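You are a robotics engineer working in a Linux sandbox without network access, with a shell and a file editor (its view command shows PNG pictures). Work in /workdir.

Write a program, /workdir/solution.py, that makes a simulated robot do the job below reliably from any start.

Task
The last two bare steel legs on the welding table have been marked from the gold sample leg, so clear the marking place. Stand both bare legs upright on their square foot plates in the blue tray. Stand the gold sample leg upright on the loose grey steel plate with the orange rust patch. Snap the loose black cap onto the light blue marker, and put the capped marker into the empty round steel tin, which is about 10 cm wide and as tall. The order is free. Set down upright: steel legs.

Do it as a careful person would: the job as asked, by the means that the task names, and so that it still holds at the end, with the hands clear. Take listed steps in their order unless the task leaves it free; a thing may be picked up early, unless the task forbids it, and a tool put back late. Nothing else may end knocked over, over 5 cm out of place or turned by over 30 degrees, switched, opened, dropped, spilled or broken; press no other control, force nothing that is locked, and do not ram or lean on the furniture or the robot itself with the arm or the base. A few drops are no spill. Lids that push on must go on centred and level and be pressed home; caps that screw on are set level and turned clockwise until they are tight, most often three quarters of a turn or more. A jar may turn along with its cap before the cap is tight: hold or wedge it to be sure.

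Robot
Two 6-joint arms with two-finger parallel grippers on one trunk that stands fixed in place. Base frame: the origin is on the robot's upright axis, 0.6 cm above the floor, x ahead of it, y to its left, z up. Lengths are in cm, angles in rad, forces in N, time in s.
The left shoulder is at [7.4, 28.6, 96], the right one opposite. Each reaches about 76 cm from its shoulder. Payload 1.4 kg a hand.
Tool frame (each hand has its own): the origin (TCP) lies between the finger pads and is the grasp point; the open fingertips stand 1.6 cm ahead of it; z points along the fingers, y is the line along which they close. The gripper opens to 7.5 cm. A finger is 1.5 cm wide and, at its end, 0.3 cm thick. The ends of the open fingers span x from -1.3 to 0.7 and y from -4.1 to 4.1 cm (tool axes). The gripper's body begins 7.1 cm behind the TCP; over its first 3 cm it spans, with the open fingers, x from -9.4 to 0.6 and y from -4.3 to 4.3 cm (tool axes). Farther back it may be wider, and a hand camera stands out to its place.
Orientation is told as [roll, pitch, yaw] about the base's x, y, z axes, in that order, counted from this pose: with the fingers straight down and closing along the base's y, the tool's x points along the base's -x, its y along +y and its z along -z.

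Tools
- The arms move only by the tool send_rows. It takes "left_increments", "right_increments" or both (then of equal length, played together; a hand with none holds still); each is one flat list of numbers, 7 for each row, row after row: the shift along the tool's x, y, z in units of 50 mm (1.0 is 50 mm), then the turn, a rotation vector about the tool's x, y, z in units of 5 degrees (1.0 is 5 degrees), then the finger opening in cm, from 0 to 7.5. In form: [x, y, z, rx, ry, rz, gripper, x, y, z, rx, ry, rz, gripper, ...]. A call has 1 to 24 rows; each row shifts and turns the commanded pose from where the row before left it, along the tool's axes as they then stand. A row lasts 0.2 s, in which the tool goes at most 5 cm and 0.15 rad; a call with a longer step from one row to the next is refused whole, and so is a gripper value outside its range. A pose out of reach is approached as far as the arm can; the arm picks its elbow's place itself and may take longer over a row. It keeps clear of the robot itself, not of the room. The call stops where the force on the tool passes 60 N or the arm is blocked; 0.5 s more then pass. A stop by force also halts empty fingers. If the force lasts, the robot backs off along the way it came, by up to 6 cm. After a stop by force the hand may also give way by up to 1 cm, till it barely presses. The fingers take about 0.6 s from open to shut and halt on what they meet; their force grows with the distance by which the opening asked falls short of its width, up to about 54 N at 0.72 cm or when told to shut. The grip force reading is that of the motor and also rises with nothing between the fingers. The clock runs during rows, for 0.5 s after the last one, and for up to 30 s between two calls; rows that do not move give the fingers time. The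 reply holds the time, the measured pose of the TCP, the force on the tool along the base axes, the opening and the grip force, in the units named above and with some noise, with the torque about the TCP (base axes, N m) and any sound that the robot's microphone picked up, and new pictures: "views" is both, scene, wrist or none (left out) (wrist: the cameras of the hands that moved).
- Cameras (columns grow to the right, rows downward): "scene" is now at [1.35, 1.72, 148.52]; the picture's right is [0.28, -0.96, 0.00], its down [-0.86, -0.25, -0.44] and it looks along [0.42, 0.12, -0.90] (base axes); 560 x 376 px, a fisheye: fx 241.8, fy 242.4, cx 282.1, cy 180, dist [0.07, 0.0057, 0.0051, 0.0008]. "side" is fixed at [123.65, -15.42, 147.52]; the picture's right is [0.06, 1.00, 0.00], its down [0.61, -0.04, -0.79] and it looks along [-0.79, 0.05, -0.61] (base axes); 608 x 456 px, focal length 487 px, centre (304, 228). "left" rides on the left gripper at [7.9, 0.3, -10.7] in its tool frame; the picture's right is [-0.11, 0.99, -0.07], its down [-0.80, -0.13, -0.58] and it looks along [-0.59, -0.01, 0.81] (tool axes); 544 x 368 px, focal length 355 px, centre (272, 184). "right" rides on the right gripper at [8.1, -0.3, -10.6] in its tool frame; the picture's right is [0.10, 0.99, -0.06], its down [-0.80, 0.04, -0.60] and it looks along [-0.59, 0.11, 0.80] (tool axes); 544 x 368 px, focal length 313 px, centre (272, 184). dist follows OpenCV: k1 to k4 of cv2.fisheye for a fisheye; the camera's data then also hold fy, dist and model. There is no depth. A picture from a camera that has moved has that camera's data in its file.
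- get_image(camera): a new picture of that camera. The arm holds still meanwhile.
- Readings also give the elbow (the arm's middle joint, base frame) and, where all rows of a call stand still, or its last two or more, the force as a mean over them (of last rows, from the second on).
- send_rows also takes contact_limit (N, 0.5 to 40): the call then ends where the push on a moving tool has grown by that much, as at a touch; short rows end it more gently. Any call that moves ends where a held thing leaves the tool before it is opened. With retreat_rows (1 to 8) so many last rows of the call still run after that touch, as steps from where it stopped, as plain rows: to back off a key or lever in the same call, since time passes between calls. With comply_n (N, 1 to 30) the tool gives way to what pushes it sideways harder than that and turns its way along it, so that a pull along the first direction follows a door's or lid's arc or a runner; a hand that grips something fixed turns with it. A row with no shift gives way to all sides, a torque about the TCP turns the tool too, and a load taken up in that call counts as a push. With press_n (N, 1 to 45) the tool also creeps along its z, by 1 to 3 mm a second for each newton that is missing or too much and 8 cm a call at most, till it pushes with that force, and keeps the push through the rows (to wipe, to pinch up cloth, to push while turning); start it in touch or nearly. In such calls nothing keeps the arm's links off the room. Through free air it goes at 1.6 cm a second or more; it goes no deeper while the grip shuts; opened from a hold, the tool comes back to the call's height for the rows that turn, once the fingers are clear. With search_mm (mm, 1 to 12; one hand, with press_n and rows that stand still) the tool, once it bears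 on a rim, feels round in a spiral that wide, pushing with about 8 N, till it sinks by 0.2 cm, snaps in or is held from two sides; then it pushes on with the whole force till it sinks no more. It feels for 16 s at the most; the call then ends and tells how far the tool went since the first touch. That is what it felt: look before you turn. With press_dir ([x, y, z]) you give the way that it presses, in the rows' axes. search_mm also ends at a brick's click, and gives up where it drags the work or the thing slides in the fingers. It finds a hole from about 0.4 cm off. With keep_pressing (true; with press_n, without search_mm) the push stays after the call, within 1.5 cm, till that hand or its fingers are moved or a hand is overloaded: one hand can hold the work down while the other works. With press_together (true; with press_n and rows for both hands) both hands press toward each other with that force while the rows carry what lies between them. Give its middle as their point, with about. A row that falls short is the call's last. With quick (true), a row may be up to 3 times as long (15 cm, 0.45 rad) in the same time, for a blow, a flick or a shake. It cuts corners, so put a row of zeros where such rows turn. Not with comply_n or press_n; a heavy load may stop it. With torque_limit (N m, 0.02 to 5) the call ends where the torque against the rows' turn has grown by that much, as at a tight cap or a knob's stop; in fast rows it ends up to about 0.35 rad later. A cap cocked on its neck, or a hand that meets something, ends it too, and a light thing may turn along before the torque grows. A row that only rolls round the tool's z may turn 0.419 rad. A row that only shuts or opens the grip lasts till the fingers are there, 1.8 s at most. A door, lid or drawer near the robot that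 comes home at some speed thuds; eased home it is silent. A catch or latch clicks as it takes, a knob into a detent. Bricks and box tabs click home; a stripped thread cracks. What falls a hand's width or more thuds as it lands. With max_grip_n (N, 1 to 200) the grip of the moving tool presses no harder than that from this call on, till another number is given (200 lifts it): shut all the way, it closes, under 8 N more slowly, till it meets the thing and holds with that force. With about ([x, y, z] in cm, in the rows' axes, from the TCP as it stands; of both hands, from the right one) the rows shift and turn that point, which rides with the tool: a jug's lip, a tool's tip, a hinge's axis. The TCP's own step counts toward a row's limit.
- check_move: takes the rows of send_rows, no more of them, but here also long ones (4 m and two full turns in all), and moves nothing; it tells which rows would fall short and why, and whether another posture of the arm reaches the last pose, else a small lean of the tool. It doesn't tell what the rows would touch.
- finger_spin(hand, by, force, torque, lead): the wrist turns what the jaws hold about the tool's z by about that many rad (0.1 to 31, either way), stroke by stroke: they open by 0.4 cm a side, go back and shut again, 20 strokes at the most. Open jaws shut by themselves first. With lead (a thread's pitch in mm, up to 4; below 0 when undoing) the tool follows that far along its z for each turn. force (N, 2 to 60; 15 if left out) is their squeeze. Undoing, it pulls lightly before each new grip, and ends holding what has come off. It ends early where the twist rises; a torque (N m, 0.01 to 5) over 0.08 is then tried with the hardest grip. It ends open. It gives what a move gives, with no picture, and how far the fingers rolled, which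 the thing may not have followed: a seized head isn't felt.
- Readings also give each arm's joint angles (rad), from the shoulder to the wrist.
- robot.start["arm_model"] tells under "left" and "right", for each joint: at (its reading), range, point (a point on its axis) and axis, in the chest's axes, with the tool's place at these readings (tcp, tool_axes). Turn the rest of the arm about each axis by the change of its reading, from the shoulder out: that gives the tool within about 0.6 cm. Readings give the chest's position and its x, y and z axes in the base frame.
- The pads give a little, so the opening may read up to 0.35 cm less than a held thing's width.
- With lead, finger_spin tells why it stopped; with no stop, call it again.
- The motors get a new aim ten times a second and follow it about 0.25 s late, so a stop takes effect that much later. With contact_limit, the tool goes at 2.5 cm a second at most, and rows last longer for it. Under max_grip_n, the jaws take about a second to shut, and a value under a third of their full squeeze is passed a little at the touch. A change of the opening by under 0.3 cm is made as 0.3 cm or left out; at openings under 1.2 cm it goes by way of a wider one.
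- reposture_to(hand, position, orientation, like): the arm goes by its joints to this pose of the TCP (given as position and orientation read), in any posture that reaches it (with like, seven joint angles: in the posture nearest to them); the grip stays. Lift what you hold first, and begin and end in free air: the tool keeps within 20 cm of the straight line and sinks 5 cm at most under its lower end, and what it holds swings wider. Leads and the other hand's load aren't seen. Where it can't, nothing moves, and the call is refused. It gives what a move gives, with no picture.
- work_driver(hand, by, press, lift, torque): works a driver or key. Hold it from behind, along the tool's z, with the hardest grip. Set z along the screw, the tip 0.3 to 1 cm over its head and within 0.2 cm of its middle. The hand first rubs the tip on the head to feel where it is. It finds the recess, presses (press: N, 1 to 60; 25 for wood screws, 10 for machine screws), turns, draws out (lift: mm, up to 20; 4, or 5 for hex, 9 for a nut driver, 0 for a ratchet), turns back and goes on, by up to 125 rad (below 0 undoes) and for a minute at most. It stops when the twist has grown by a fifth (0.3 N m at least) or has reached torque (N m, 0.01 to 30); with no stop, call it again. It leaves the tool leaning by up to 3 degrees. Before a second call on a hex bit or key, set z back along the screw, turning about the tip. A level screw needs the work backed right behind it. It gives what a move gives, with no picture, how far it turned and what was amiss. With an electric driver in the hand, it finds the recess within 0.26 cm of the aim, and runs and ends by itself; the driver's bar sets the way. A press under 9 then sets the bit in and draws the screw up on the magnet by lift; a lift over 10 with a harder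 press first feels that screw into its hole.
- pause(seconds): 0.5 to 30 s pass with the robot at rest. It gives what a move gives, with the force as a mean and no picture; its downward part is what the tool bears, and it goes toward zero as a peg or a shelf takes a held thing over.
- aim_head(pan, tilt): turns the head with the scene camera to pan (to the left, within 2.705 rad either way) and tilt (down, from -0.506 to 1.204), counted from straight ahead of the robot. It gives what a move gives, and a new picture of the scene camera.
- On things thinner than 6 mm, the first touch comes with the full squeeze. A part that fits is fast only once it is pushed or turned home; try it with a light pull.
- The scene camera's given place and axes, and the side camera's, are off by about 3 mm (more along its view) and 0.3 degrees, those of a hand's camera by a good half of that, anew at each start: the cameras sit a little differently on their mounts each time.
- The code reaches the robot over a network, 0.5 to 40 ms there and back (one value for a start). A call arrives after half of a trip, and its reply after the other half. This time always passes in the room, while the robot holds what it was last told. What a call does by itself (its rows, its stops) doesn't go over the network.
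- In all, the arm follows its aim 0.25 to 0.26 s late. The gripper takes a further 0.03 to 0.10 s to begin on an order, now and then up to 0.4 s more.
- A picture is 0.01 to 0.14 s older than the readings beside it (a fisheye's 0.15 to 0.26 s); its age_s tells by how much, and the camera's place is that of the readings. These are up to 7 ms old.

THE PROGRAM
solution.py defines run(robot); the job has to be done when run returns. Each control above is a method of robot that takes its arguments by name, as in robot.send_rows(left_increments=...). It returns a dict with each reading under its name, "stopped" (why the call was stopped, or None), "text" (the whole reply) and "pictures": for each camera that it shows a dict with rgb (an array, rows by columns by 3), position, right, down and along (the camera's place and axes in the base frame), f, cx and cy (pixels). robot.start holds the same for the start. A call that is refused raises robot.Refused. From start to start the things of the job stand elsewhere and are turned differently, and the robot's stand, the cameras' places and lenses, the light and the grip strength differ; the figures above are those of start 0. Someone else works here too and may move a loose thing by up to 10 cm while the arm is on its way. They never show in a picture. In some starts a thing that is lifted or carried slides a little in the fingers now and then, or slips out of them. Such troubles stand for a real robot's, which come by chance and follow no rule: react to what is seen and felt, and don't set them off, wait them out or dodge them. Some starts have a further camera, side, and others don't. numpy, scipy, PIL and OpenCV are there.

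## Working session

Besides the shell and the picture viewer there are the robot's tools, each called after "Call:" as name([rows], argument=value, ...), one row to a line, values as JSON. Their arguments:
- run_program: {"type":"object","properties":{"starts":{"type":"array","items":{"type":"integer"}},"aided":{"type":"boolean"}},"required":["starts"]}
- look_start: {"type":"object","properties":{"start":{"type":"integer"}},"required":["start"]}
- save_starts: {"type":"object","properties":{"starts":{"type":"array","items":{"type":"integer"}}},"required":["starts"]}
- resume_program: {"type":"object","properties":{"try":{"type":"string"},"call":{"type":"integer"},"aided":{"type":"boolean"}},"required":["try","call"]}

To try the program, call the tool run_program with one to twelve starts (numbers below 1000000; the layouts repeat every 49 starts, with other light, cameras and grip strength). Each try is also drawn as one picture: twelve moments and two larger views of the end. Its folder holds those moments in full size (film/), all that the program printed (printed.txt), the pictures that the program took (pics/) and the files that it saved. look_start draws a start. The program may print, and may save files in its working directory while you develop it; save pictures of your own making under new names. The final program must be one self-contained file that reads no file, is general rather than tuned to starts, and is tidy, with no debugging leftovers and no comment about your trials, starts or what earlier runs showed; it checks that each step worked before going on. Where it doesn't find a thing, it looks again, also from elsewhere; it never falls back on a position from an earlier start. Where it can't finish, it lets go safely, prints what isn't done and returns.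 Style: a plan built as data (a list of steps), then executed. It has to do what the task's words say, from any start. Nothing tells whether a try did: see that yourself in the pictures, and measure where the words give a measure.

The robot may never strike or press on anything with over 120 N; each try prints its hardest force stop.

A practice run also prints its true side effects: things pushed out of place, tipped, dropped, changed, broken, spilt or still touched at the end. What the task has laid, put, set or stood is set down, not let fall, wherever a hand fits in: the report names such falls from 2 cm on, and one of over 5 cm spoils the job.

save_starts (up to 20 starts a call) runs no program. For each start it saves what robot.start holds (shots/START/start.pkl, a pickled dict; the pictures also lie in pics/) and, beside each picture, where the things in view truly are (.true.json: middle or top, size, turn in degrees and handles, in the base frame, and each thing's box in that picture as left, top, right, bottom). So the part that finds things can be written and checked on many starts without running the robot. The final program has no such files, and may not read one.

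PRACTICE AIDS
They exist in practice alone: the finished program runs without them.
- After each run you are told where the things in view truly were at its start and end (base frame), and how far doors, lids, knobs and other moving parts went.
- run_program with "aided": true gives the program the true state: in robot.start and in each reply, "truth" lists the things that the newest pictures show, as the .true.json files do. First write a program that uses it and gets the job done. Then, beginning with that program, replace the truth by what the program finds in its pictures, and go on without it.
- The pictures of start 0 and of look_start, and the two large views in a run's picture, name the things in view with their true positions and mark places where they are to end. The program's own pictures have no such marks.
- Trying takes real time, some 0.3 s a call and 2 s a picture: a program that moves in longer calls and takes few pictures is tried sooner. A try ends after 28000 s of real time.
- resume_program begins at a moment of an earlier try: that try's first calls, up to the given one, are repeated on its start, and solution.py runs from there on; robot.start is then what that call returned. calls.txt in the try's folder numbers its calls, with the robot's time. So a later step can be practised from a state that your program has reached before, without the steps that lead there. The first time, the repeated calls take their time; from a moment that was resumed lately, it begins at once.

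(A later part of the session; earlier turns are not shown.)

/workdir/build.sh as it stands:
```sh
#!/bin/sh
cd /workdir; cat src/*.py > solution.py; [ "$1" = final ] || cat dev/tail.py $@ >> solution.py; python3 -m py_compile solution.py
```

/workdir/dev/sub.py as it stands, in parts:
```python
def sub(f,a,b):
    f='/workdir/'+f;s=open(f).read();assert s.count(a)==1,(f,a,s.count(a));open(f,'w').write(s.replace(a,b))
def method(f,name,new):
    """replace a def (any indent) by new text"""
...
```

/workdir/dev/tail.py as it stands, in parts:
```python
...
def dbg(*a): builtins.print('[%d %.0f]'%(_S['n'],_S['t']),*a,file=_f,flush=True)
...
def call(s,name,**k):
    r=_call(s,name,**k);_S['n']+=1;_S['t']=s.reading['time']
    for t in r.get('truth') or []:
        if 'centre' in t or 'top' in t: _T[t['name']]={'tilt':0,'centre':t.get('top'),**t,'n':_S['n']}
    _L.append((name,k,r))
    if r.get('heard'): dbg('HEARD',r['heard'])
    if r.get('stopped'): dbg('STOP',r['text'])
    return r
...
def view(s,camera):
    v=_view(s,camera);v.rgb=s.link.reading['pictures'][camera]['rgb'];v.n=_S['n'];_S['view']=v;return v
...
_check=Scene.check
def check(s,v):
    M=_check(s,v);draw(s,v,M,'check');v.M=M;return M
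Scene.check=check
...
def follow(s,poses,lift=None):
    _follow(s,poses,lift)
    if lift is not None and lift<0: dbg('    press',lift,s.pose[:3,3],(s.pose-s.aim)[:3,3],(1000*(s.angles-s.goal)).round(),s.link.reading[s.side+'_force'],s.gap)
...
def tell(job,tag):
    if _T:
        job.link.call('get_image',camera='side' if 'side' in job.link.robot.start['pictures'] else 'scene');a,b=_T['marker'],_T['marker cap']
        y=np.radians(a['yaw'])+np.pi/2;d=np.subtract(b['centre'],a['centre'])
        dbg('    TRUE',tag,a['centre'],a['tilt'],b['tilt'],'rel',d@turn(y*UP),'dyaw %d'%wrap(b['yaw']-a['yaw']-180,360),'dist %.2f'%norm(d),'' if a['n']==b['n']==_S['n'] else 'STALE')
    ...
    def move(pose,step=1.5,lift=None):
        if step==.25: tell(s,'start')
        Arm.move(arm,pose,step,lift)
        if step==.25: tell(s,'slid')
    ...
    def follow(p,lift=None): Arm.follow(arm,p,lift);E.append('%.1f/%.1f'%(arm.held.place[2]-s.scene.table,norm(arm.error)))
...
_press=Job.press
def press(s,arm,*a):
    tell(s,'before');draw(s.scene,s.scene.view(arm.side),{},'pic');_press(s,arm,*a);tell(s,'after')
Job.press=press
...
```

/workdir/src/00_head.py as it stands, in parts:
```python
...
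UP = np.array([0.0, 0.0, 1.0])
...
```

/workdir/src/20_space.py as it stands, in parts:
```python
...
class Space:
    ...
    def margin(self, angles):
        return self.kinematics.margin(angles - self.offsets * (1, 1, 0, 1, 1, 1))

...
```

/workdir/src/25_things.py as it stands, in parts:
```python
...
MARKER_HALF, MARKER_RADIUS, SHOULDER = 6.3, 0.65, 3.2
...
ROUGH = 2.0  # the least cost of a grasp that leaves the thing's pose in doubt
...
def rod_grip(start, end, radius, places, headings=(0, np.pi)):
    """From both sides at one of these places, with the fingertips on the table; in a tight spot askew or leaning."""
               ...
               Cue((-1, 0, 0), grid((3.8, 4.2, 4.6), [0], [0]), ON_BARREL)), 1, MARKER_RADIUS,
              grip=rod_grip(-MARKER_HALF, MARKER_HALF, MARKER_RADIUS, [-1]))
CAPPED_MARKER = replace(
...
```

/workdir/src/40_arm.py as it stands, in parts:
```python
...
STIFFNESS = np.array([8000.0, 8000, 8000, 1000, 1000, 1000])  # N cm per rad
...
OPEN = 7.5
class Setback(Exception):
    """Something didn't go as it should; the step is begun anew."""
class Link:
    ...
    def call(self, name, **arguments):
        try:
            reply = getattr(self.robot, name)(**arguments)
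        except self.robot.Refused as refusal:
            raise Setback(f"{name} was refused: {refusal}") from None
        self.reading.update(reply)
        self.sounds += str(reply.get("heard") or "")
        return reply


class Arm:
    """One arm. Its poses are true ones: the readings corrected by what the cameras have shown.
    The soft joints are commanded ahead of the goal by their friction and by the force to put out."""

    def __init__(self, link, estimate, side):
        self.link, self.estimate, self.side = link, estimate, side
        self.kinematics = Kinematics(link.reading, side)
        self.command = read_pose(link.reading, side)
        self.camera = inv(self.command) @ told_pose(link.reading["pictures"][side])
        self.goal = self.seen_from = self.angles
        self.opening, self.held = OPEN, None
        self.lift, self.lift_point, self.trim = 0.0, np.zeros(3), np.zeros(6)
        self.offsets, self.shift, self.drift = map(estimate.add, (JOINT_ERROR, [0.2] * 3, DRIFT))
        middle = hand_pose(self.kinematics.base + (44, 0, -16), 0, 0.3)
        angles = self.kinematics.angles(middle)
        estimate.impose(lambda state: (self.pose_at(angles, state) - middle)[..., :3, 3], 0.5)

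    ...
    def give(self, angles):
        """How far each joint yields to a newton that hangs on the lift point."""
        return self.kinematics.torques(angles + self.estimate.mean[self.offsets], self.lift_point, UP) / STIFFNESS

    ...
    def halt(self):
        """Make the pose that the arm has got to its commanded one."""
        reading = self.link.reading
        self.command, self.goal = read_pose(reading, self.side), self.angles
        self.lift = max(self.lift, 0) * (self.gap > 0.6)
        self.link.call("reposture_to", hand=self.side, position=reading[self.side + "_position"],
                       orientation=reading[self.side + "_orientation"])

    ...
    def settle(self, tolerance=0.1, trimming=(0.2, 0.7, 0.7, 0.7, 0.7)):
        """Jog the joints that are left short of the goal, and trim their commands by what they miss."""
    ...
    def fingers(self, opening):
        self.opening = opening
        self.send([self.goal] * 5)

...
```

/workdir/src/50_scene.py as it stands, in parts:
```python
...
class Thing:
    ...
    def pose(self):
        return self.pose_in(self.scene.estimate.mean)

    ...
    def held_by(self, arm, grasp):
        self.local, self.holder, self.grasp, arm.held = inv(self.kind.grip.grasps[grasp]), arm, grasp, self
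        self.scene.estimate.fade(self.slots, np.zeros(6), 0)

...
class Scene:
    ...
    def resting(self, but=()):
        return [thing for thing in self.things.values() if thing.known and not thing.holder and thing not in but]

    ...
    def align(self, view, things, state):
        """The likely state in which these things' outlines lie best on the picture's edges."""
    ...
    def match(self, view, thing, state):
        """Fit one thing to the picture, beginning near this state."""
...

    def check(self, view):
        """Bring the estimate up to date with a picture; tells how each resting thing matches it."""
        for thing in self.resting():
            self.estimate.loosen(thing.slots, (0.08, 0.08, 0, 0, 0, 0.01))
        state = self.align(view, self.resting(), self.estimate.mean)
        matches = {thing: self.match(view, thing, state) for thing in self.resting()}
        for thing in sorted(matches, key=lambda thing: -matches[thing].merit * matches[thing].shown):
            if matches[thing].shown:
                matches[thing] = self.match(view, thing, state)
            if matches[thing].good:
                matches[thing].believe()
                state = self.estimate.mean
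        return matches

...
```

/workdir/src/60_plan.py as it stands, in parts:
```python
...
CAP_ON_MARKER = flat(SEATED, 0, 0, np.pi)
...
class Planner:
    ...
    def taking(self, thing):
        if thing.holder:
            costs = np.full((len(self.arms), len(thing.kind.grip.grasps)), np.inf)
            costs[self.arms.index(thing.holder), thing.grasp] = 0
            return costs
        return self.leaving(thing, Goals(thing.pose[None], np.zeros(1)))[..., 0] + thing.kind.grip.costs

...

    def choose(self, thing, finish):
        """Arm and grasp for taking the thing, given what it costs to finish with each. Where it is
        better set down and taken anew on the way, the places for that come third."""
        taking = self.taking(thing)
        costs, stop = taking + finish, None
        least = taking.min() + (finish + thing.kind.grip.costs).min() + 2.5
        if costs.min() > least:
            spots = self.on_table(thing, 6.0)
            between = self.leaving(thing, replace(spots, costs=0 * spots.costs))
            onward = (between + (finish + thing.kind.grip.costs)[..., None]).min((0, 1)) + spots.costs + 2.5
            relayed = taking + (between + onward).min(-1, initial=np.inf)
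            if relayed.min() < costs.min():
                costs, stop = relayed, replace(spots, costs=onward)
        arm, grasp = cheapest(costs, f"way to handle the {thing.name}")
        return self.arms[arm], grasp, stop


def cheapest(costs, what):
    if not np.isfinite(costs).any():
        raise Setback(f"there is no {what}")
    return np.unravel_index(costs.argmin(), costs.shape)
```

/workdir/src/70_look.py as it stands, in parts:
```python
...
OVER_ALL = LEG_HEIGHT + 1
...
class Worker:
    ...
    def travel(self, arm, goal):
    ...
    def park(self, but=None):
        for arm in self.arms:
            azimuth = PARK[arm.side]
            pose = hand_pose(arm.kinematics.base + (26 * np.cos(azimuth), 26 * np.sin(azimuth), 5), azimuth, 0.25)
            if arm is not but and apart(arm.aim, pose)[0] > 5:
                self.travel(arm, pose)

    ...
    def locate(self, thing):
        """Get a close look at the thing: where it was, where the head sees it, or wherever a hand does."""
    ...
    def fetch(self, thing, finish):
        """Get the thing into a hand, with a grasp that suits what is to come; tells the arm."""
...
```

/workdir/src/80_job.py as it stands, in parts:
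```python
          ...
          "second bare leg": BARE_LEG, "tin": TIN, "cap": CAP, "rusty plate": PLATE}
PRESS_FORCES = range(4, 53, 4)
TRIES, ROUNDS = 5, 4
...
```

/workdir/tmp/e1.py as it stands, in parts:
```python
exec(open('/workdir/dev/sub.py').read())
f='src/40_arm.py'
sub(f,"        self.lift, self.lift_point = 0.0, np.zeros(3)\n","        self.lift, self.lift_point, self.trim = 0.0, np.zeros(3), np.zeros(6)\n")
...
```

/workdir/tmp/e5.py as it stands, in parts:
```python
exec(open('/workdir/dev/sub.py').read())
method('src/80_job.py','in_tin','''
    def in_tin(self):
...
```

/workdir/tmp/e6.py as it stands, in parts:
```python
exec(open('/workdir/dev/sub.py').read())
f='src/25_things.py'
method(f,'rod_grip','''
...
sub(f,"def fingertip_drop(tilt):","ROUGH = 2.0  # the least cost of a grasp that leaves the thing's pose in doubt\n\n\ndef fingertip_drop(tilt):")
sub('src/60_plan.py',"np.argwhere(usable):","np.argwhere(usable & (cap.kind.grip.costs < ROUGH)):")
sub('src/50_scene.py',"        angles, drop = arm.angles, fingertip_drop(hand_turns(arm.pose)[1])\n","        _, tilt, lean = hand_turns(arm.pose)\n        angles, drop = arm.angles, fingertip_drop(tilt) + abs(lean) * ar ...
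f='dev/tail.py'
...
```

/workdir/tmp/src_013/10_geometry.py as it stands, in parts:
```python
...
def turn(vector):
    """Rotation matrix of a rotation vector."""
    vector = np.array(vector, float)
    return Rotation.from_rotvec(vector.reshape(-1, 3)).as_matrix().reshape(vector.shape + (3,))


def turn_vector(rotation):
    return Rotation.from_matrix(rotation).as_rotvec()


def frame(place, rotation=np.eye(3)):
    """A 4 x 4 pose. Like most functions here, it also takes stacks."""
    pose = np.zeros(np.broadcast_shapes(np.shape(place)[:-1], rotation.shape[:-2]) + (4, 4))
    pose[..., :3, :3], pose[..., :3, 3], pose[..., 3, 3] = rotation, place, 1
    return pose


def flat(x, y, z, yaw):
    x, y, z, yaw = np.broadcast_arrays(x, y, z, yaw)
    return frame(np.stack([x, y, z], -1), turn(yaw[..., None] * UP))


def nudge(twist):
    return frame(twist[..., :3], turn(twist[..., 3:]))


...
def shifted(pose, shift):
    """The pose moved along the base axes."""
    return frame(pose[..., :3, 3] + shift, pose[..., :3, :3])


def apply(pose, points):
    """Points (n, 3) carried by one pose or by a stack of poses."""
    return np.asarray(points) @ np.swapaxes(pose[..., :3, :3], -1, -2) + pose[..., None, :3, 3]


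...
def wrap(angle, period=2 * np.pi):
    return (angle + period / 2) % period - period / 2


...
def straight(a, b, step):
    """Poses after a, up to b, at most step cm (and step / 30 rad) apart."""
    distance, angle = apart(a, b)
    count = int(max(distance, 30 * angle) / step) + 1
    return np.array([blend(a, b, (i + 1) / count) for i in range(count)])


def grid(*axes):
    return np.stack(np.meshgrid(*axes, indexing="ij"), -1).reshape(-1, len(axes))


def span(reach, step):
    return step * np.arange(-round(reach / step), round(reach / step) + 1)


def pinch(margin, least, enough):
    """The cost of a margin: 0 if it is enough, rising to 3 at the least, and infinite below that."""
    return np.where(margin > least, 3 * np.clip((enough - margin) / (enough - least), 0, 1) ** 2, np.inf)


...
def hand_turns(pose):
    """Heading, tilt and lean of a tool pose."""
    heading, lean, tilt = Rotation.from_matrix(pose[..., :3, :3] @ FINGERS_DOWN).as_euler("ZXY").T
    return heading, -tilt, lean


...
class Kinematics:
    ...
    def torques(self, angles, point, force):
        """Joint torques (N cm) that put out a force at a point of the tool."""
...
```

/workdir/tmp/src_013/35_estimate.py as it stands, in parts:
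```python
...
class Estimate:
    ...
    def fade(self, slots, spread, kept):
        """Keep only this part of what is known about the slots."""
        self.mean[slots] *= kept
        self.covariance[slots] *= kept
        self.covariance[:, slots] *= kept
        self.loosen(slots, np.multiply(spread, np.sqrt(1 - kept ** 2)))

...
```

```bash
cd /workdir && cp -r src tmp/src_017 && cat > tmp/ed.py <<'E'
exec(open('/workdir/dev/sub.py').read())
A='src/40_arm.py'
sub(A,'''        self.sounds += str(reply.get("heard") or "")
        return reply
''','''        self.sounds += str(reply.get("heard") or "")
        return reply

    def drive(self, ways):
        """Command each of the arms through its poses, all in step."""
        for first in range(0, min(map(len, ways.values())), 24):
            reply = self.call("send_rows", **{arm.side + "_increments": arm.rows(poses[first:first + 24])
                                              for arm, poses in ways.items()})
            if reply["stopped"]:
                for arm in ways:
                    arm.halt()
                raise Setback(reply["stopped"])
''')
method(A,'send','''
    def commands(self, angles, lifts):
        angles = np.array(angles)
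        return self.kinematics.pose(angles + self.trim + np.reshape(lifts, (-1, 1)) * self.give(angles))

    def rows(self, poses):
        steps, self.command = inv([self.command, *poses[:-1]]) @ poses, poses[-1]
        return np.c_[steps[:, :3, 3] / 5, turn_vector(steps[:, :3, :3]) / np.radians(5),
                     np.full(len(steps), self.opening)].ravel().tolist()

    def send(self, angles, lifts=None):
        stations = [self.command, *self.commands(angles, self.lift if lifts is None else lifts)]
        self.link.drive({self: np.vstack([straight(a, b, 4.4) for a, b in zip(stations, stations[1:])])})
''')
sub(A,'self.lift_point, UP) / STIFFNESS','self.lift_point, self.lift_way) / STIFFNESS')
sub(A,'self.lift, self.lift_point, self.trim = 0.0, np.zeros(3), np.zeros(6)','self.lift, self.lift_point, self.lift_way, self.trim = 0.0, np.zeros(3), UP, np.zeros(6)')
S='src/50_scene.py'
sub(S,'self.scene.estimate.fade(self.slots, np.zeros(6), 0)','self.scene.estimate.fade(self.slots, (0.4, 0.05, 0.12, 0, 0.03, 0.015), 0)')
sub(S,'''    def check(self, view):
        """Bring the estimate up to date with a picture; tells how each resting thing matches it."""
''','''    def check(self, view, things=None):
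        """Bring the estimate up to date with a picture; tells how these things, or all resting ones, match it."""
        things = things or self.resting()
''')
sub(S,'''        state = self.align(view, self.resting(), self.estimate.mean)
        matches = {thing: self.match(view, thing, state) for thing in self.resting()}''','''        state = self.align(view, things, self.estimate.mean)
        matches = {thing: self.match(view, thing, state) for thing in things}''')
sub('src/25_things.py','grip=rod_grip(-MARKER_HALF, MARKER_HALF, MARKER_RADIUS, [-1]))','grip=rod_grip(-MARKER_HALF, MARKER_HALF, MARKER_RADIUS, [-4]))')
sub('src/60_plan.py','''    def choose(self, thing, finish):''','''    def meeting(self, marker, cap):
        """Poses, high over all things, in which the two hands hold the cap seated on the marker.
        The hands stand off to different sides of its axis, so that they clear each other."""
        x, y, z, yaw, slope = grid((26, 32, 38), span(7, 7), (7, 13), span(0.6, 0.2), span(0.4, 0.2)).T
        yaw = yaw - np.sign(marker.holder.kinematics.base[1]) * np.pi / 2
        axes = flat(x, y, self.scene.table + OVER_ALL + z, yaw) @ nudge(np.outer(slope, (0, 0, 0, 0, 1, 0)))
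        rolls = span(2.1, 0.15)
        poses = axes @ nudge(np.outer(rolls, (0, 0, 0, 1, 0, 0)))[:, None]
        tools, costs = [], []
        for thing, seats in ((marker, poses), (cap, poses @ CAP_ON_MARKER)):
            arm, seats = thing.holder, seats.reshape(-1, 4, 4)
            space = self.scene.space(arm, OPEN, self.scene.table + OVER_ALL, but=[marker, cap])
            ways = np.stack([seats, seats @ frame((-6, 0, 0))], 1) @ inv(thing.local)
            angles = arm.kinematics.angles(ways[:, 0])
            give = arm.kinematics.torques(angles, thing.local[:3, 3], seats[:, :3, 0]) * PRESS_FORCES[-1] / STIFFNESS
            strain = space.strain(ways) + pinch(arm.kinematics.margin(angles + give), 0.03, 0.1) + 3 * abs(give).max(1)
            tools.append(ways[:, 0].reshape(poses.shape))
            costs.append(strain.reshape(len(rolls), -1))
        crowding = pinch(abs(wrap(rolls[:, None] - rolls)), 1.25, 1.6)
        first, second, axis = cheapest(costs[0][:, None] + costs[1] + crowding[..., None], "place for the hands to meet")
        return tools[0][first, axis], tools[1][second, axis]

    def choose(self, thing, finish):''')
sub('src/80_job.py','PRESS_FORCES = range(4, 53, 4)','PRESS_FORCES = range(4, 45, 4)')
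sub('dev/tail.py','''def check(s,v):
    M=_check(s,v)''','''def check(s,v,*a):
    M=_check(s,v,*a)''')
sub('dev/tail.py',"'pic');_press(s,arm,*a);tell(s,'after')","'pic');r=_press(s,arm,*a);tell(s,'after');return r")
E
python3 tmp/ed.py; cat > dev/x_two.py <<'E'
def taxis(t,est):
    y=np.radians(t['yaw'])+np.pi/2;a=np.radians(t['tilt'])
    C=[np.array([np.cos(y)*np.sin(a),np.sin(y)*np.sin(a),s*np.cos(a)])*g for s in(1,-1) for g in (1,-1)]
    return max(C,key=lambda c:c@est)
def rel(job,tag):
    m,c=job.marker,job.cap
    job.link.call('get_image',camera='scene');a,b=_T['marker'],_T['marker cap']
    M,C=m.pose,c.pose;ua,ub=taxis(a,M[:3,0]),taxis(b,C[:3,0])
    d=(b['centre']+2.3*ub)-(a['centre']+6.3*ua);e=apply(C,[(2.3,0,0)])[0]-apply(M,[(6.3,0,0)])[0]
    d2=np.subtract(b['centre'],a['centre'])
    dbg('   ',tag,'mouth-tip true',d@M[:3,:3],'est',e@M[:3,:3],'centres true',d2@M[:3,:3],'est',(C-M)[:3,3]@M[:3,:3],'ang',np.degrees(np.cross(ua,-ub)@M[:3,:3])[1:].round(),a['yaw'],a['tilt'],b['yaw'],b['tilt'],'F %.1f %.1f'%tuple(job.link.reading[t.holder.side+'_force']@M[:3,0] for t in(m,c)),'' if a['n']==b['n']==_S['n'] else 'STALE')
    return d
@experiment
def _(job):
    m,c,P=job.marker,job.cap,job.planner
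    job.locate(c);job.locate(m)
    def fin(t,arms):
        g=t.kind.grip;h,ti,l=hand_turns(g.grasps)
        return np.where((abs(h)<.1)&(g.costs<ROUGH)&(ti>0),0,np.inf)+np.where([a in arms for a in job.arms],0,np.inf)[:,None]
    A,B=min((job.arms,job.arms[::-1]),key=lambda p:sum(min((P.taking(t)+fin(t,[a])).min(),20) for t,a in zip((m,c),p)))
    job.fetch(c,lambda:fin(c,[B]))
    job.free_hands=lambda:None
    la=job.look_at;job.look_at=lambda t,s=(),arms=None:la(t,s,[A])
    job.fetch(m,lambda:fin(m,[A]))
    job.park()
    a,b=P.meeting(m,c);u=(a@m.local)[:3,0]
    dbg('meet',a[:3,3],np.array(hand_turns(a)),b[:3,3],np.array(hand_turns(b)),u)
    job.travel(B,shifted(b,6*u));job.travel(A,shifted(a,-6*u))
    B.move(b);B.settle();A.settle();rel(job,'met')
    def lined(gap):
        M,C=m.pose,c.pose;v=-C[:3,0]
        R=turn(np.cross(M[:3,0],v))@M[:3,:3]
        return frame(C[:3,3]-v*(8.6+gap),R)@inv(M)@A.pose
    for gap in (2.5,1.2,1.2):
        for cam in ('scene',B.side,A.side): job.scene.check(job.scene.view(cam),[m,c]);rel(job,cam)
        A.move(lined(gap),.3);A.settle(.07)
    d=rel(job,'lined')
    d=d-(d@u)*u
    if norm(d)>.35: A.move(shifted(A.aim,d),.3);A.settle(.07);rel(job,'CORRECTED')
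    u=m.pose[:3,0];home=shifted(A.aim,4.3*u);R=m.pose[:3,:3]
    A.move(home,.3);rel(job,'pushed')
    for i in range(12):
        if norm(np.subtract(_T['marker']['centre'],_T['marker cap']['centre']))<5.95: break
        s=R@(0,np.cos(1.2*i),np.sin(1.2*i))*(.5+.07*i)
        A.follow(shifted(home,np.outer(np.sin(np.linspace(0,2*np.pi,20)),s)));rel(job,'wiggle')
    for arm,t in ((A,m),(B,c)):
        arm.lift_point=apply(inv(arm.pose),[t.place])[0];arm.lift_way=u if arm is A else -u
    def squeeze(f):
        n=int(abs(f-A.lift))+2
        job.link.drive({arm:arm.commands([arm.goal]*n,np.linspace(arm.lift,f,n)) for arm in job.arms});A.lift=B.lift=f
        rel(job,'press %d'%f);dbg('      ',*[(1000*(x.angles-x.goal)).round() for x in (A,B)],job.link.reading['text'].split('\n')[-1][:150])
    try:
        for f in PRESS_FORCES:
            squeeze(f)
            if 'snap' in job.link.sounds and f>=36: break
        squeeze(0);squeeze(-4);squeeze(0)
    except Setback as e: dbg('SETBACK',e)
    B.fingers(4);B.move(shifted(B.aim,5*u));rel(job,'end')
E
./build.sh dev/x_two.py; cat tmp/plan.txt | head -20 | cut -c1-150
```

```text
 0 | r t0.9 0.4>0.2 | l t0.6 0.2>0.3 | inf/3.6 r t0.4 0.5>4.6 w-3 cap l h-0 t0.6 0.4 1.8 0.7 | r t0.9 1.0>1.4 4s
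 1 | r t0.9 0.4>0.2 | l t0.8 0.3>0.3 | inf/7.7 l t0.4 0.1>7.8 w2 cap l h3 t-0.0 2.5 4.1 0.7 | r t1.0 0.5>2.9 r t0.3 0.0>0.0 7s
 2 | r t0.8 0.3>0.2 | l t1.3 0.7>1.5 | inf/6.1 r t0.6 0.2>6.1 w-2 cap l h-0 t0.2 1.2 1.8 1.8 | r t0.8 0.3>-0.0 5s
 3 | r t1.0 0.5>0.2 | l t1.2 0.6>0.7 | inf/3.1 r t0.4 0.1>3.2 w-2 cap l h-0 t0.4 0.5 1.5 0.9 | r t0.9 0.5>0.2 4s
 4 | r t1.0 0.5>0.2 | l t1.0 0.7>0.3 | inf/4.3 r t0.6 1.7>4.4 w-2 cap l h-0 t0.4 1.4 1.2 1.0 | r t0.8 0.3>0.0 4s
 5 | l t1.3 0.7>0.3 | l t0.8 0.3>0.3 | inf/5.4 r t0.6 0.1>5.6 w-2 cap l h-0 t0.6 2.4 2.1 0.7 | r t1.0 0.5>3.3 r t0.5 0.1>0.0 6s
 6 | r t0.8 0.3>6.7 r t1.5 1.4>2.4 | l t1.3 1.0>1.6 | inf/2.8 r t0.4 0.1>2.8 w-2 cap l h-0 t0.6 0.1 1.8 0.7 | r t0.9 0.4>0.0 3s
 7 | r t1.3 0.7>0.3 | l t1.0 0.6>0.3 | inf/4.5 r t0.1 0.4>7.2 RELAY0.1 w-3 cap r h3 t-0.2 0.7 1.5 0.7 | r t1.0 0.5>0.1 4s
 8 | r t1.3 0.7>0.3 | l t1.2 0.7>0.3 | inf/3.2 r t0.6 0.1>3.2 w-2 cap l h-0 t0.4 0.3 1.7 0.9 | r t1.0 0.5>3.2 r t0.3 0.0>-0.0 6s
 9 | l t1.2 0.6>0.2 | l t0.8 0.3>0.3 | inf/4.3 r t0.7 0.2>4.4 w-2 cap l h-0 t0.4 1.7 1.4 1.0 | r t1.2 0.6>0.0 4s
10 | r t0.5 0.1>3.5 l t1.0 0.5>0.2 | l t1.2 0.6>0.3 | inf/3.1 r t0.6 0.1>4.4 w-2 cap l h-0 t0.6 0.2 2.8 0.7 | r t1.3 0.8>3.0 r t0.5 0.1>0.0 7s
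11 | r t0.3 0.0>0.2 | r t1.0 0.5>0.3 | inf/2.7 r t-0.2 0.9>3.0 w-3 cap r h-0 t0.4 0.7 1.3 0.9 | r t0.6 0.2>0.1 4s
12 | l t1.0 0.5>0.3 | l t0.8 0.3>0.3 | inf/5.2 r t0.6 0.1>5.5 w-2 cap l h-0 t0.4 1.5 2.9 0.9 | r t1.2 0.6>3.1 r t0.3 0.0>-0.0 6s
13 | l t1.2 0.6>0.2 | l t0.9 0.4>0.3 | inf/9.8 l t0.6 0.1>9.9 FAIL cap inf 1.2 at [31.5   6.4  73.55] | r t0.9 0.4>3.3 r t0.3 0.0>0.3 6s
14 | l t1.2 0.6>0.2 | l t1.0 0.5>0.3 | inf/4.8 l t0.6 0.1>5.1 w2 cap r h-0 t0.2 0.8 1.8 2.3 | r t0.6 0.2>0.7 4s
15 | r t0.9 0.4>0.2 | l t0.9 0.4>0.0 | inf/8.9 l t0.4 0.1>9.0 RELAY0.7 w2 cap l h3 t-0.2 0.7 1.8 0.7 | r t1.2 0.6>3.1 r t0.6 0.2>0.0 8s
16 | r t0.9 0.4>0.2 | l t0.8 0.3>0.4 | inf/4.3 r t0.6 0.1>4.3 w-2 cap l h-0 t0.4 0.4 2.8 0.9 | r t0.9 0.4>0.0 4s
17 | r t0.8 0.3>0.6 | r t1.5 1.7>1.3 | inf/3.7 r t0.6 0.1>3.7 w-2 cap l h-0 t0.4 0.8 1.5 0.9 | r t0.8 0.3>-0.0 3s
18 | r t0.9 0.4>0.8 | l t1.0 0.5>0.4 | inf/6.4 r t-0.2 0.7>6.5 w-2 cap r h-0 t0.2 2.9 1.6 1.8 | r t1.2 0.7>1.3 4s
19 | r t0.9 0.4>0.2 | l t0.6 0.2>0.3 | inf/9.5 l t0.6 0.1>9.8 FAIL cap inf 1.2 at [37.1   1.9  72.15] | r t1.0 0.5>3.0 r t0.5 0.1>0.0 6s
```

Call:
run_program(starts=[0,3,9], aided=true)

```text
start 0: the program ran to its end; ended at 231 s after 133 calls; force stops 0; side effects: marker is still touched; picture: runs/019_start0/film.png
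truly, at the start (base frame, cm): fresh steel leg middle [57.6, -26.6, 80.3], turned 63.0 degrees; blue steel tray top [60.6, 0.9, 71.7], turned 171.0 degrees; marked steel leg middle [56.8, 22.5, 80.3], turned 179.0 degrees; gold sample leg middle [75.5, -34.0, 80.3], turned -34.0 degrees; rusty plate middle [36.8, -28.0, 71.7], turned 10.0 degrees; marker middle [45.9, -15.1, 72.1], turned -89.0 degrees; quench tin middle [28.2, 14.0, 76.4], turned 45.0 degrees; marker cap middle [37.6, -6.5, 72.1], turned -86.0 degrees; blue steel tray middle [60.6, 0.9, 73.4], turned 171.0 degrees
truly, at the end (base frame, cm): fresh steel leg middle [57.6, -26.6, 80.3], turned 63.0 degrees; blue steel tray top [60.6, 0.9, 71.7], turned 171.0 degrees; marked steel leg middle [56.8, 22.5, 80.3], turned 179.0 degrees; gold sample leg middle [75.5, -34.0, 80.3], turned -34.0 degrees; rusty plate middle [36.8, -28.0, 71.7], turned 10.0 degrees; marker middle [24.2, -6.3, 103.8], turned -164.0 degrees; quench tin middle [28.2, 14.0, 76.4], turned 45.0 degrees; marker cap middle [25.5, -11.8, 104.3], turned 10.0 degrees
truly, parts that move: drill switch turns from 0 (shut) to 90 (open) degrees: 0 at the start, 0 to 0 on the way, 0 at the end; torch trigger slides from 0 (shut) to 5 (open) mm: -0 at the start, -0 to -0 on the way, -0 at the end; drill chuck turns from 0 (shut) to 360 (open) degrees: 0 at the start, 0 to 0 on the way, 0 at the end; drill feed lever turns from 0 (shut) to 150 (open) degrees: -0 at the start, -0 to -0 on the way, -0 at the end

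start 3: the program ran to its end; ended at 450 s after 242 calls; force stops 0; side effects: marker is still touched; picture: runs/019_start3/film.png
truly, at the start (base frame, cm): fresh steel leg middle [62.1, -25.8, 81.8], turned 20.0 degrees; blue steel tray top [73.6, -1.8, 73.2], turned 118.0 degrees; marked steel leg middle [54.4, 34.8, 81.8], turned 76.0 degrees; gold sample leg middle [74.1, -32.1, 81.8], turned -108.0 degrees; rusty plate middle [36.1, -17.0, 73.2], turned -42.0 degrees; marker middle [43.4, 0.0, 73.6], turned -75.0 degrees; quench tin middle [27.0, 15.8, 77.9], turned -28.0 degrees; marker cap middle [35.7, 5.5, 73.6], turned -91.0 degrees; tape scrap middle [47.1, -58.8, 73.1], its own corners [[45.4, -57.5, 72.9], [46.5, -60.9, 73.4], [48.8, -60.1, 73.4], [47.7, -56.7, 72.9]], 100% lying open
truly, at the end (base frame, cm): fresh steel leg middle [62.1, -25.8, 81.8], turned 20.0 degrees; blue steel tray top [73.6, -1.8, 73.2], turned 118.0 degrees; marked steel leg middle [54.4, 34.8, 81.8], turned 76.0 degrees; gold sample leg middle [74.1, -32.1, 81.8], turned -108.0 degrees; rusty plate middle [36.1, -17.0, 73.2], turned -42.0 degrees; marker middle [23.5, 0.6, 96.6], turned -168.0 degrees; quench tin middle [27.0, 15.8, 77.9], turned -28.0 degrees
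truly, parts that move: torch trigger slides from 0 (shut) to 5 (open) mm: -0 at the start, -0 to -0 on the way, -0 at the end

start 9: the program crashed; ended at 93 s after 42 calls; force stops 0; side effects: none; picture: runs/019_start9/film.png
truly, at the start (base frame, cm): fresh steel leg middle [61.1, -15.2, 81.6], turned -17.0 degrees; blue steel tray top [70.5, 15.6, 72.9], turned 82.0 degrees; marked steel leg middle [53.6, 42.8, 81.6], turned -52.0 degrees; gold sample leg middle [80.0, -16.5, 81.6], turned -76.0 degrees; rusty plate middle [41.1, -10.9, 72.9], turned 164.0 degrees; marker middle [45.3, 8.3, 73.3], turned -73.0 degrees; quench tin middle [25.1, 21.3, 77.7], turned -76.0 degrees; marker cap middle [34.9, 13.7, 73.4], turned -84.0 degrees; tape scrap middle [54.5, -48.6, 72.9], its own corners [[52.7, -47.5, 72.7], [54.2, -50.7, 73.2], [56.4, -49.7, 73.2], [54.8, -46.5, 72.7]], 100% lying open
truly, at the end (base frame, cm): fresh steel leg middle [61.1, -15.2, 81.6], turned -17.0 degrees; blue steel tray top [70.5, 15.6, 72.9], turned 82.0 degrees; marked steel leg middle [53.6, 42.8, 81.6], turned -52.0 degrees; gold sample leg middle [80.0, -16.5, 81.6], turned -76.0 degrees; rusty plate middle [41.1, -10.9, 72.9], turned 164.0 degrees; marker middle [45.3, 8.3, 73.3], turned -73.0 degrees; quench tin middle [25.1, 21.3, 77.7], turned -76.0 degrees; marker cap middle [49.0, 1.2, 73.4], turned -56.0 degrees; blue steel tray middle [70.5, 15.6, 74.7], turned 82.0 degrees
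Traceback (most recent call last):
  File "solution.py", line 1990, in run
    try: _run(robot)
         ~~~~^^^^^^^
  File "solution.py", line 2008, in <lambda>
    _run=lambda robot:f(quick(robot))
                      ~^^^^^^^^^^^^^^
  File "solution.py", line 2029, in _
    job.fetch(c,lambda:fin(c,[B]))
    ~~~~~~~~~^^^^^^^^^^^^^^^^^^^^^
  File "solution.py", line 1685, in fetch
    self.take(arm, thing, grasp)
    ~~~~~~~~~^^^^^^^^^^^^^^^^^^^
  File "solution.py", line 1942, in g
    r=f(s,*a,**k)
  File "solution.py", line 1623, in take
    self.recheck(arm, thing, (arm.side, "scene"))
    ~~~~~~~~~~~~^^^^^^^^^^^^^^^^^^^^^^^^^^^^^^^^^
  File "solution.py", line 1611, in recheck
    raise Setback(f"the {thing.name} has moved")
<run_path>.Setback: the cap has moved
```

```bash
cd /workdir && for s in 0 3; do sed -n '/ meet /,$p' runs/019_start$s/out.txt | grep -v "settle\|^\[[0-9 ]*\]        \[" | sed 's/mouth-tip //; s/centres/c/; s/  */ /g' | cut -c1-170; echo; done
```

```text
[51 131] meet [ 25.81 -2.05 102.9 ] [-1.62 1.02 -0.88] [ 26.59 -13.25 105.23] [ 1.95 0.13 -0.73] [ 0.19 -0.96 0.2 ]
[66 168] met true [ 2.3 -1.15 0.22] est [ 2.94 -0.16 0. ] c true [10.82 -1.19 0.19] est [11.54 -0.15 -0. ] ang [ 12. -13.] -164.0 79 -2.0 77 F 0.5 0.9 
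[67 168] check scene z71.4 marker 91% 0.55 e0.2/-4t79
[68 168] scene true [ 2.31 -1.14 0.23] est [ 2.97 -0. 0.25] c true [10.83 -1.14 0.26] est [11.56 0.02 0.26] ang [ 12. -13.] -164.0 79 -2.0 77 F 0.4 0.9 
[69 168] check right z71.4 marker 83% 0.50 e0.5/-5t79
[70 168] right true [ 2.33 -1.09 0.23] est [ 2.85 -0.71 0.15] c true [10.85 -0.88 0.21] est [11.44 -0.59 0.16] ang [ 12. -13.] -164.0 79 -2.0 77 F 0.4 0.9 
[71 168] check left z71.4 
[72 168] left true [ 2.33 -1.09 0.23] est [ 2.85 -0.7 0.15] c true [10.85 -0.88 0.21] est [11.45 -0.59 0.16] ang [ 12. -13.] -164.0 79 -2.0 77 F 0.4 0.9 
[79 177] check scene z71.4 marker 91% 0.54 e0.4/-3t81
[80 177] scene true [ 2.01 -0.15 0.19] est [2.47 0.14 0.06] c true [10.53 -0.18 0.08] est [11.07 0.15 0.08] ang [ 11. -14.] -164.0 81 -2.0 77 F -0.8 0.3 
[81 177] check right z71.4 marker 97% 0.50 e0.4/-4t81
[82 177] right true [ 2.01 -0.14 0.2 ] est [2.47 0.21 0.11] c true [10.53 -0.14 0.1 ] est [11.07 0.23 0.13] ang [ 11. -14.] -164.0 81 -2.0 77 F -0.8 0.3 
[83 177] check left z71.4 
[84 177] left true [ 2.01 -0.14 0.2 ] est [2.47 0.22 0.11] c true [10.53 -0.14 0.1 ] est [11.07 0.23 0.13] ang [ 11. -14.] -164.0 81 -2.0 77 F -0.8 0.3 
[90 184] check scene z71.4 marker 83% 0.54 e0.4/-4t81
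[91 184] scene true [ 0.65 -0.33 0.04] est [ 1.15 0.02 -0.03] c true [ 9.16 -0.33 -0.07] est [ 9.75 0.02 -0.04] ang [ 12. -15.] -163.0 81 -2.0 77 F 0.8 1.3 
[92 184] check right z71.4 marker 97% 0.49 e0.3/-4t81
[93 184] right true [ 0.65 -0.33 0.04] est [ 1.17 0.07 -0.02] c true [ 9.16 -0.34 -0.07] est [ 9.77 0.06 -0.02] ang [ 12. -15.] -163.0 81 -2.0 77 F 0.8 1.3 
[94 184] check left z71.4 
[95 184] left true [ 0.65 -0.33 0.04] est [ 1.17 0.07 -0.02] c true [ 9.16 -0.34 -0.07] est [ 9.77 0.07 -0.02] ang [ 12. -15.] -163.0 81 -2.0 77 F 0.8 1.3 
[102 192] lined true [ 0.69 -0.34 0.18] est [ 1.21 -0.02 -0.03] c true [ 9.2 -0.34 0.08] est [ 9.81 -0.02 -0.03] ang [ 12. -15.] -163.0 81 -2.0 77 F -0.5 0.3 
[105 195] CORRECTED true [ 0.75 -0.05 0.04] est [ 1.23 0.32 -0.15] c true [ 9.26 -0.05 -0.05] est [ 9.83 0.32 -0.15] ang [ 12. -15.] -163.0 81 -2.0 77 F -0.4 1.5 
[107 199] pushed true [-0.84 0.02 0.34] est [-0.8 0.25 -0.17] c true [ 7.57 -0.4 0.03] est [ 7.78 -0.02 -0.11] ang [ 11. -22.] -164.0 84 -8.0 73 F -4.4 2.2 
[109 204] wiggle true [-0.73 -0.04 0.22] est [-0.73 0.23 -0.11] c true [ 7.68 -0.44 0.07] est [ 7.85 -0.04 -0.05] ang [ 12. -22.] -163.0 83 -8.0 73 F -3.9 3.6 
[111 210] wiggle true [-2.9 0.13 -0.05] est [-2.52 0.44 -0.09] c true [ 5.58 0.01 -0.11] est [ 6.08 0.38 -0.07] ang [ 12. -17.] -163.0 81 -4.0 76 F 0.5 1.8 
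[113 211] press 4 true [-2.78 0.18 0.14] est [-2.78 0.43 -0.19] c true [5.72 0.02 0. ] est [ 5.82 0.39 -0.15] ang [ 12. -16.] -164.0 81 -4.0 76 F -4.6 4.5 
[115 213] press 8 true [-2.88 0.18 0.03] est [-2.91 0.44 -0.32] c true [ 5.6 0.11 -0.05] est [ 5.69 0.42 -0.3 ] ang [ 12. -17.] -163.0 81 -4.0 76 F -9.7 7.9 
[117 215] press 12 true [-2.96 0.08 0.13] est [-3.08 0.43 -0.44] c true [5.52 0.07 0.02] est [ 5.52 0.43 -0.42] ang [ 12. -17.] -163.0 81 -4.0 76 F -10.9 9.2 
[119 217] press 16 true [-2.89 0.13 0.01] est [-3.25 0.43 -0.57] c true [ 5.6 0.16 -0.08] est [ 5.35 0.45 -0.55] ang [ 12. -16.] -163.0 81 -3.0 76 F -13.1 14.0 
[121 219] press 20 true [-3.07 0.1 0.07] est [-3.52 0.53 -0.7 ] c true [5.43 0.15 0.03] est [ 5.08 0.59 -0.66] ang [ 12. -15.] -163.0 80 -3.0 76 F -18.0 20.1 
[122 220] HEARD snap
[123 220] press 24 true [-3.09 0.02 0.01] est [-3.68 0.51 -0.8 ] c true [ 5.41 0.11 -0.06] est [ 4.92 0.6 -0.78] ang [ 12. -15.] -163.0 80 -3.0 76 F -21.3 22.7 
[125 222] press 28 true [-3.1 -0.04 0.01] est [-3.83 0.47 -0.87] c true [ 5.41 0.11 -0.07] est [ 4.76 0.58 -0.85] ang [ 12. -14.] -163.0 80 -2.0 77 F -25.3 25.2 
[127 224] press 32 true [-3.1 -0.06 0.01] est [-3.98 0.44 -0.92] c true [ 5.41 0.15 -0.07] est [ 4.62 0.57 -0.9 ] ang [ 12. -14.] -163.0 80 -2.0 77 F -28.2 30.0 
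[128 226] HEARD pop
[128 226] STOP time: 225.5
left_position: [24.15, -1.4, 103.82]
left_orientation: [-1.124, -0.477, -0.705]
left_force: [3.1, 1.0, 1.1]
left_wrist_torque: [0.04, 0.05, -0.12]
left_finger_gap: 1.15
left_grip_force: 53.9
left_joint angles: [0.625, 0.211, 0.0, 1.7, 0.918, 0.415, -0.182]
left_elbow: [12.09, 25.61, 121.8]
right_position: [26.34, -14.83, 105.21]
right_orientation: [-0.665, 0.028, 2.045]
right_force: [0.3, -0.9, -1.1]
right_wrist_torque: [-0.13, 0.02, -0.04]
right_finger_gap: 1.44
right_grip_force: 54.4
right_joint angles: [1.021, -0.532, 0.0, 2.119, 0.974, 1.916, -1.14]
right_elbow: [-0.01, -39.71, 118.72]
left joints allow a turn about the tool's z of: [1.92, -2.269]
right joints allow a turn about the tool's z of: [3.491, -0.873]
chest position: [0.01, 0.01, 96.02]
chest axes: [[1.0, 0.0, 0.0], [0.0, 1.0, -0.0001], [0.0, 0.0001, 1.0]]
head pan, tilt: [0.002, 0.948]
heard: pop
stops so far: 1
stopped in row 6 (right hand): the arm was blocked; the commanded pose is now the measured one
[130 227] SETBACK stopped in row 6 (right hand): the arm was blocked; the commanded pose is now the measured one
[131 229] right fingers 4 -> None at [ 20.25 -0.44 109.16] htl [ 2.01 0.77 -0.77] err [-5.4 12.72 4.1 ] lift 32.0 gap 4.03
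[133 231] end true [-2.88 -0.33 -0.03] est [-9.48 -6.72 -0.2 ] c true [ 5.66 0.35 -0.12] est [-1.34 -5.4 0.22] ang [10. 4.] -164.0 83 10.0 88 F 0.4 0.5 
[133 231] cpu 13

[145 314] meet [26.31 4.76 98.65] [-1.63 0.76 -0.29] [ 25.13 -6.15 100.17] [ 2.04 -0.26 -1.15] [ 0. -0.98 0.2 ]
[159 350] met true [ 3.03 -0.93 -1.38] est [ 2.88 -0.09 -0.16] c true [11.33 0.77 -0.8 ] est [11.48 -0.08 -0.16] ang [ 5. -20.] -162.0 79 -3.0 77 F 0.9 0.8 
[160 350] check scene z72.8 marker 88% 0.59 e0.2/-17t79 | cap 56% 0.50 e0.4/3t77
[161 350] scene true [ 3.02 -0.93 -1.41] est [ 2.93 0.12 -0.1 ] c true [11.33 0.75 -0.88] est [11.53 0.14 -0.12] ang [ 5. -20.] -162.0 79 -3.0 77 F 0.9 0.8 
[162 350] check right z72.8 marker 69% 0.31!! e0.2/-17t79
[163 350] right true [ 3.02 -0.93 -1.41] est [ 2.93 0.11 -0.1 ] c true [11.33 0.75 -0.88] est [11.53 0.14 -0.12] ang [ 5. -20.] -162.0 79 -3.0 77 F 0.9 0.8 
[164 350] check left z72.8 marker 25% 0.48 e0.2/-17t79
[165 350] left true [ 3. -0.92 -1.45] est [ 2.91 0.2 -0.3 ] c true [11.31 0.79 -1.04] est [11.51 0.24 -0.35] ang [ 5. -20.] -162.0 79 -3.0 77 F 0.8 0.8 
[172 359] check scene z72.8 marker 86% 0.59 e0.2/-16t80 | cap 56% 0.48 e0.3/4t77
[173 359] scene true [ 2.56 -0.97 -1.38] est [ 2.49 0.07 -0.28] c true [10.91 0.55 -0.95] est [11.09 0.09 -0.29] ang [ 3. -19.] -163.0 80 -3.0 77 F 0.2 1.1 
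[174 359] check right z72.8 marker 66% 0.30!! e0.2/-16t80
[175 359] right true [ 2.56 -0.97 -1.38] est [ 2.49 0.07 -0.28] c true [10.91 0.55 -0.95] est [11.09 0.08 -0.29] ang [ 3. -19.] -163.0 80 -3.0 77 F 0.2 1.1 
[176 359] check left z72.8 
[177 359] left true [ 2.56 -0.97 -1.38] est [ 2.49 0.07 -0.28] c true [10.91 0.55 -0.95] est [11.09 0.08 -0.29] ang [ 3. -19.] -163.0 80 -3.0 77 F 0.2 1.1 
[184 368] check scene z72.8 marker 86% 0.64 e0.2/-15t80 | cap 56% 0.48 e0.3/4t77
[185 368] scene true [ 1.24 -0.81 -1.15] est [ 1.21 0.13 -0.11] c true [ 9.62 0.59 -0.72] est [ 9.81 0.15 -0.11] ang [ 3. -18.] -164.0 80 -3.0 77 F 1.0 0.9 
[186 368] check right z72.8 marker 33% 0.47 e0.2/-15t80
[187 368] right true [ 1.25 -0.81 -1.14] est [ 1.16 0.38 -0.45] c true [ 9.63 0.55 -0.62] est [ 9.76 0.38 -0.37] ang [ 3. -18.] -164.0 80 -3.0 77 F 1.0 0.9 
[188 368] check left z72.8 marker 25% 0.40!! e0.2/-15t80
[189 368] left true [ 1.25 -0.81 -1.14] est [ 1.16 0.38 -0.45] c true [ 9.63 0.55 -0.62] est [ 9.76 0.38 -0.37] ang [ 3. -18.] -164.0 80 -3.0 77 F 1.0 0.9 
[193 373] lined true [ 1.51 -1.58 -0.75] est [ 1.24 -0.03 0.01] c true [ 9.79 0.11 -0.16] est [ 9.84 -0.02 0.01] ang [ 6. -21.] -160.0 78 -3.0 77 F -0.5 -0.5 
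[200 381] CORRECTED true [ 1.45 -0.15 -0.3 ] est [1.23 1.5 0.46] c true [9.73 1.54 0.26] est [9.83 1.5 0.45] ang [ 6. -21.] -160.0 78 -3.0 77 F 2.8 0.1 
[202 385] pushed true [-1.32 0.08 0.04] est [-1.5 1.49 0.76] c true [7.03 1.38 0.66] est [7.1 1.38 0.91] ang [ 1. -22.] -162.0 80 -4.0 74 F -2.6 1.8 
[204 390] wiggle true [-1.19 -0.07 0.18] est [-1.53 1.43 0.81] c true [7.15 1.26 0.81] est [7.07 1.33 0.96] ang [ 1. -22.] -162.0 80 -4.0 74 F -1.4 1.4 
[206 396] wiggle true [-1.29 -0.03 0.21] est [-1.57 1.4 0.86] c true [7.06 1.23 0.82] est [7.02 1.28 1.02] ang [ 1. -22.] -162.0 80 -5.0 74 F -3.6 1.8 
[208 401] wiggle true [-1.34 -0.27 0.3 ] est [-1.65 1.21 0.92] c true [6.98 1.11 0.86] est [6.95 1.09 1.04] ang [ 3. -23.] -161.0 80 -5.0 75 F 0.6 0.8 
[210 406] wiggle true [-1.35 -0.26 0.3 ] est [-1.66 1.22 0.94] c true [6.98 1.07 0.89] est [6.93 1.09 1.06] ang [ 2. -23.] -161.0 80 -5.0 75 F -0.9 1.6 
[212 411] wiggle true [-2.55 -0.19 1.03] est [-2.74 1.42 1.59] c true [5.76 1.36 1.47] est [5.86 1.37 1.6 ] ang [ 5. -21.] -161.0 80 -4.0 78 F 0.9 0.1 
[214 416] wiggle true [-2.7 0.11 1.05] est [-2.77 1.56 1.6 ] c true [5.63 1.61 1.47] est [5.83 1.53 1.61] ang [ 5. -21.] -162.0 80 -4.0 78 F 0.3 -0.2 
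[216 421] wiggle true [-2.69 0.31 1.02] est [-2.81 1.72 1.59] c true [5.64 1.81 1.52] est [5.79 1.71 1.59] ang [ 6. -20.] -162.0 79 -4.0 78 F 3.1 -0.6 
[218 427] wiggle true [-2.74 -0.18 0.99] est [-2.95 1.45 1.63] c true [5.57 1.39 1.45] est [5.65 1.43 1.6 ] ang [ 6. -21.] -161.0 79 -4.0 78 F -0.1 -0.3 
[220 428] press 4 true [-3.54 -0.26 1.13] est [-3.96 1.4 1.67] c true [4.77 1.44 1.48] est [4.64 1.47 1.58] ang [ 7. -20.] -161.0 79 -3.0 79 F -2.6 4.9 
[222 430] press 8 true [-4.17 -0.55 1.18] est [-4.81 1.39 1.71] c true [4.08 1.36 1.55] est [3.78 1.53 1.55] ang [ 9. -19.] -160.0 78 -2.0 80 F -7.2 6.0 
[224 432] press 12 true [-4.28 -0.56 1.13] est [-4.98 1.43 1.7 ] c true [3.96 1.41 1.46] est [3.61 1.6 1.53] ang [ 9. -19.] -160.0 78 -2.0 80 F -8.3 8.7 
[226 434] press 16 true [-4.16 -0.5 1.24] est [-5.1 1.45 1.67] c true [4.08 1.49 1.56] est [3.49 1.62 1.5 ] ang [ 9. -19.] -160.0 78 -2.0 80 F -12.8 14.8 
[228 436] press 20 true [-4.24 -0.54 1.28] est [-5.24 1.5 1.61] c true [3.98 1.51 1.57] est [3.34 1.7 1.44] ang [ 9. -19.] -160.0 78 -2.0 80 F -16.2 15.4 
[230 437] press 24 true [-4.24 -0.51 1.26] est [-5.43 1.55 1.56] c true [3.99 1.49 1.55] est [3.16 1.75 1.4 ] ang [ 8. -20.] -160.0 78 -2.0 79 F -20.8 20.2 
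[232 439] press 28 true [-4.24 -0.54 1.27] est [-5.6 1.55 1.53] c true [3.99 1.52 1.54] est [2.99 1.77 1.37] ang [ 8. -20.] -160.0 78 -2.0 79 F -24.4 23.6 
[234 441] press 32 true [-4.23 -0.68 1.25] est [-5.77 1.57 1.54] c true [3.97 1.47 1.5 ] est [2.81 1.83 1.37] ang [ 8. -20.] -160.0 78 -2.0 79 F -30.5 26.2 
[236 443] press 36 true [-4.22 -0.67 1.27] est [-5.93 1.54 1.49] c true [3.98 1.46 1.49] est [2.65 1.8 1.31] ang [ 8. -20.] -160.0 78 -2.0 79 F -32.1 31.6 
[237 445] STOP time: 444.6
left_position: [23.55, 5.36, 97.97]
left_orientation: [-0.508, -0.677, -1.25]
left_force: [2.7, -0.5, 0.5]
left_wrist_torque: [0.13, -0.01, -0.06]
left_finger_gap: 1.17
left_grip_force: 54.4
left_joint angles: [0.62, 0.005, 0.0, 1.93, 0.981, 0.773, -0.717]
left_elbow: [7.7, 28.79, 122.39]
right_position: [24.63, -5.69, 101.14]
right_orientation: [-1.197, 0.122, 1.832]
right_force: [-1.0, 1.4, 1.1]
right_wrist_torque: [-0.09, -0.03, -0.12]
right_finger_gap: 1.48
right_grip_force: 54.9
right_joint angles: [1.477, -0.175, 0.0, 2.372, 0.281, 2.663, -0.852]
right_elbow: [5.82, -32.6, 122.0]
left joints allow a turn about the tool's z of: [1.222, -2.967]
right joints allow a turn about the tool's z of: [3.142, -1.222]
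chest position: [0.01, 0.02, 95.98]
chest axes: [[1.0, 0.0, 0.0001], [0.0, 1.0, 0.0], [-0.0001, 0.0, 1.0]]
head pan, tilt: [0.0, 0.949]
stops so far: 1
stopped in row 6 (left hand): the arm was blocked; the commanded pose is now the measured one
[239 446] SETBACK stopped in row 6 (left hand): the arm was blocked; the commanded pose is now the measured one
[240 448] HEARD thud, thud, thud, thud
[240 448] right fingers 4 -> None at [ 17.97 8.28 101.27] htl [ 1.66 0.77 -0.97] err [-6.84 12.9 0.77] lift 36.0 gap 3.98
[242 450] end true [-3.52 -0.1 3.45] est [-11.53 -7.47 4.74] c true [4.84 1.24 2.97] est [-3.48 -6.08 4.23] ang [20. -5.] -168.0 83 0.0 79 F -0.6 1.8 STALE
[242 450] cpu 26
```

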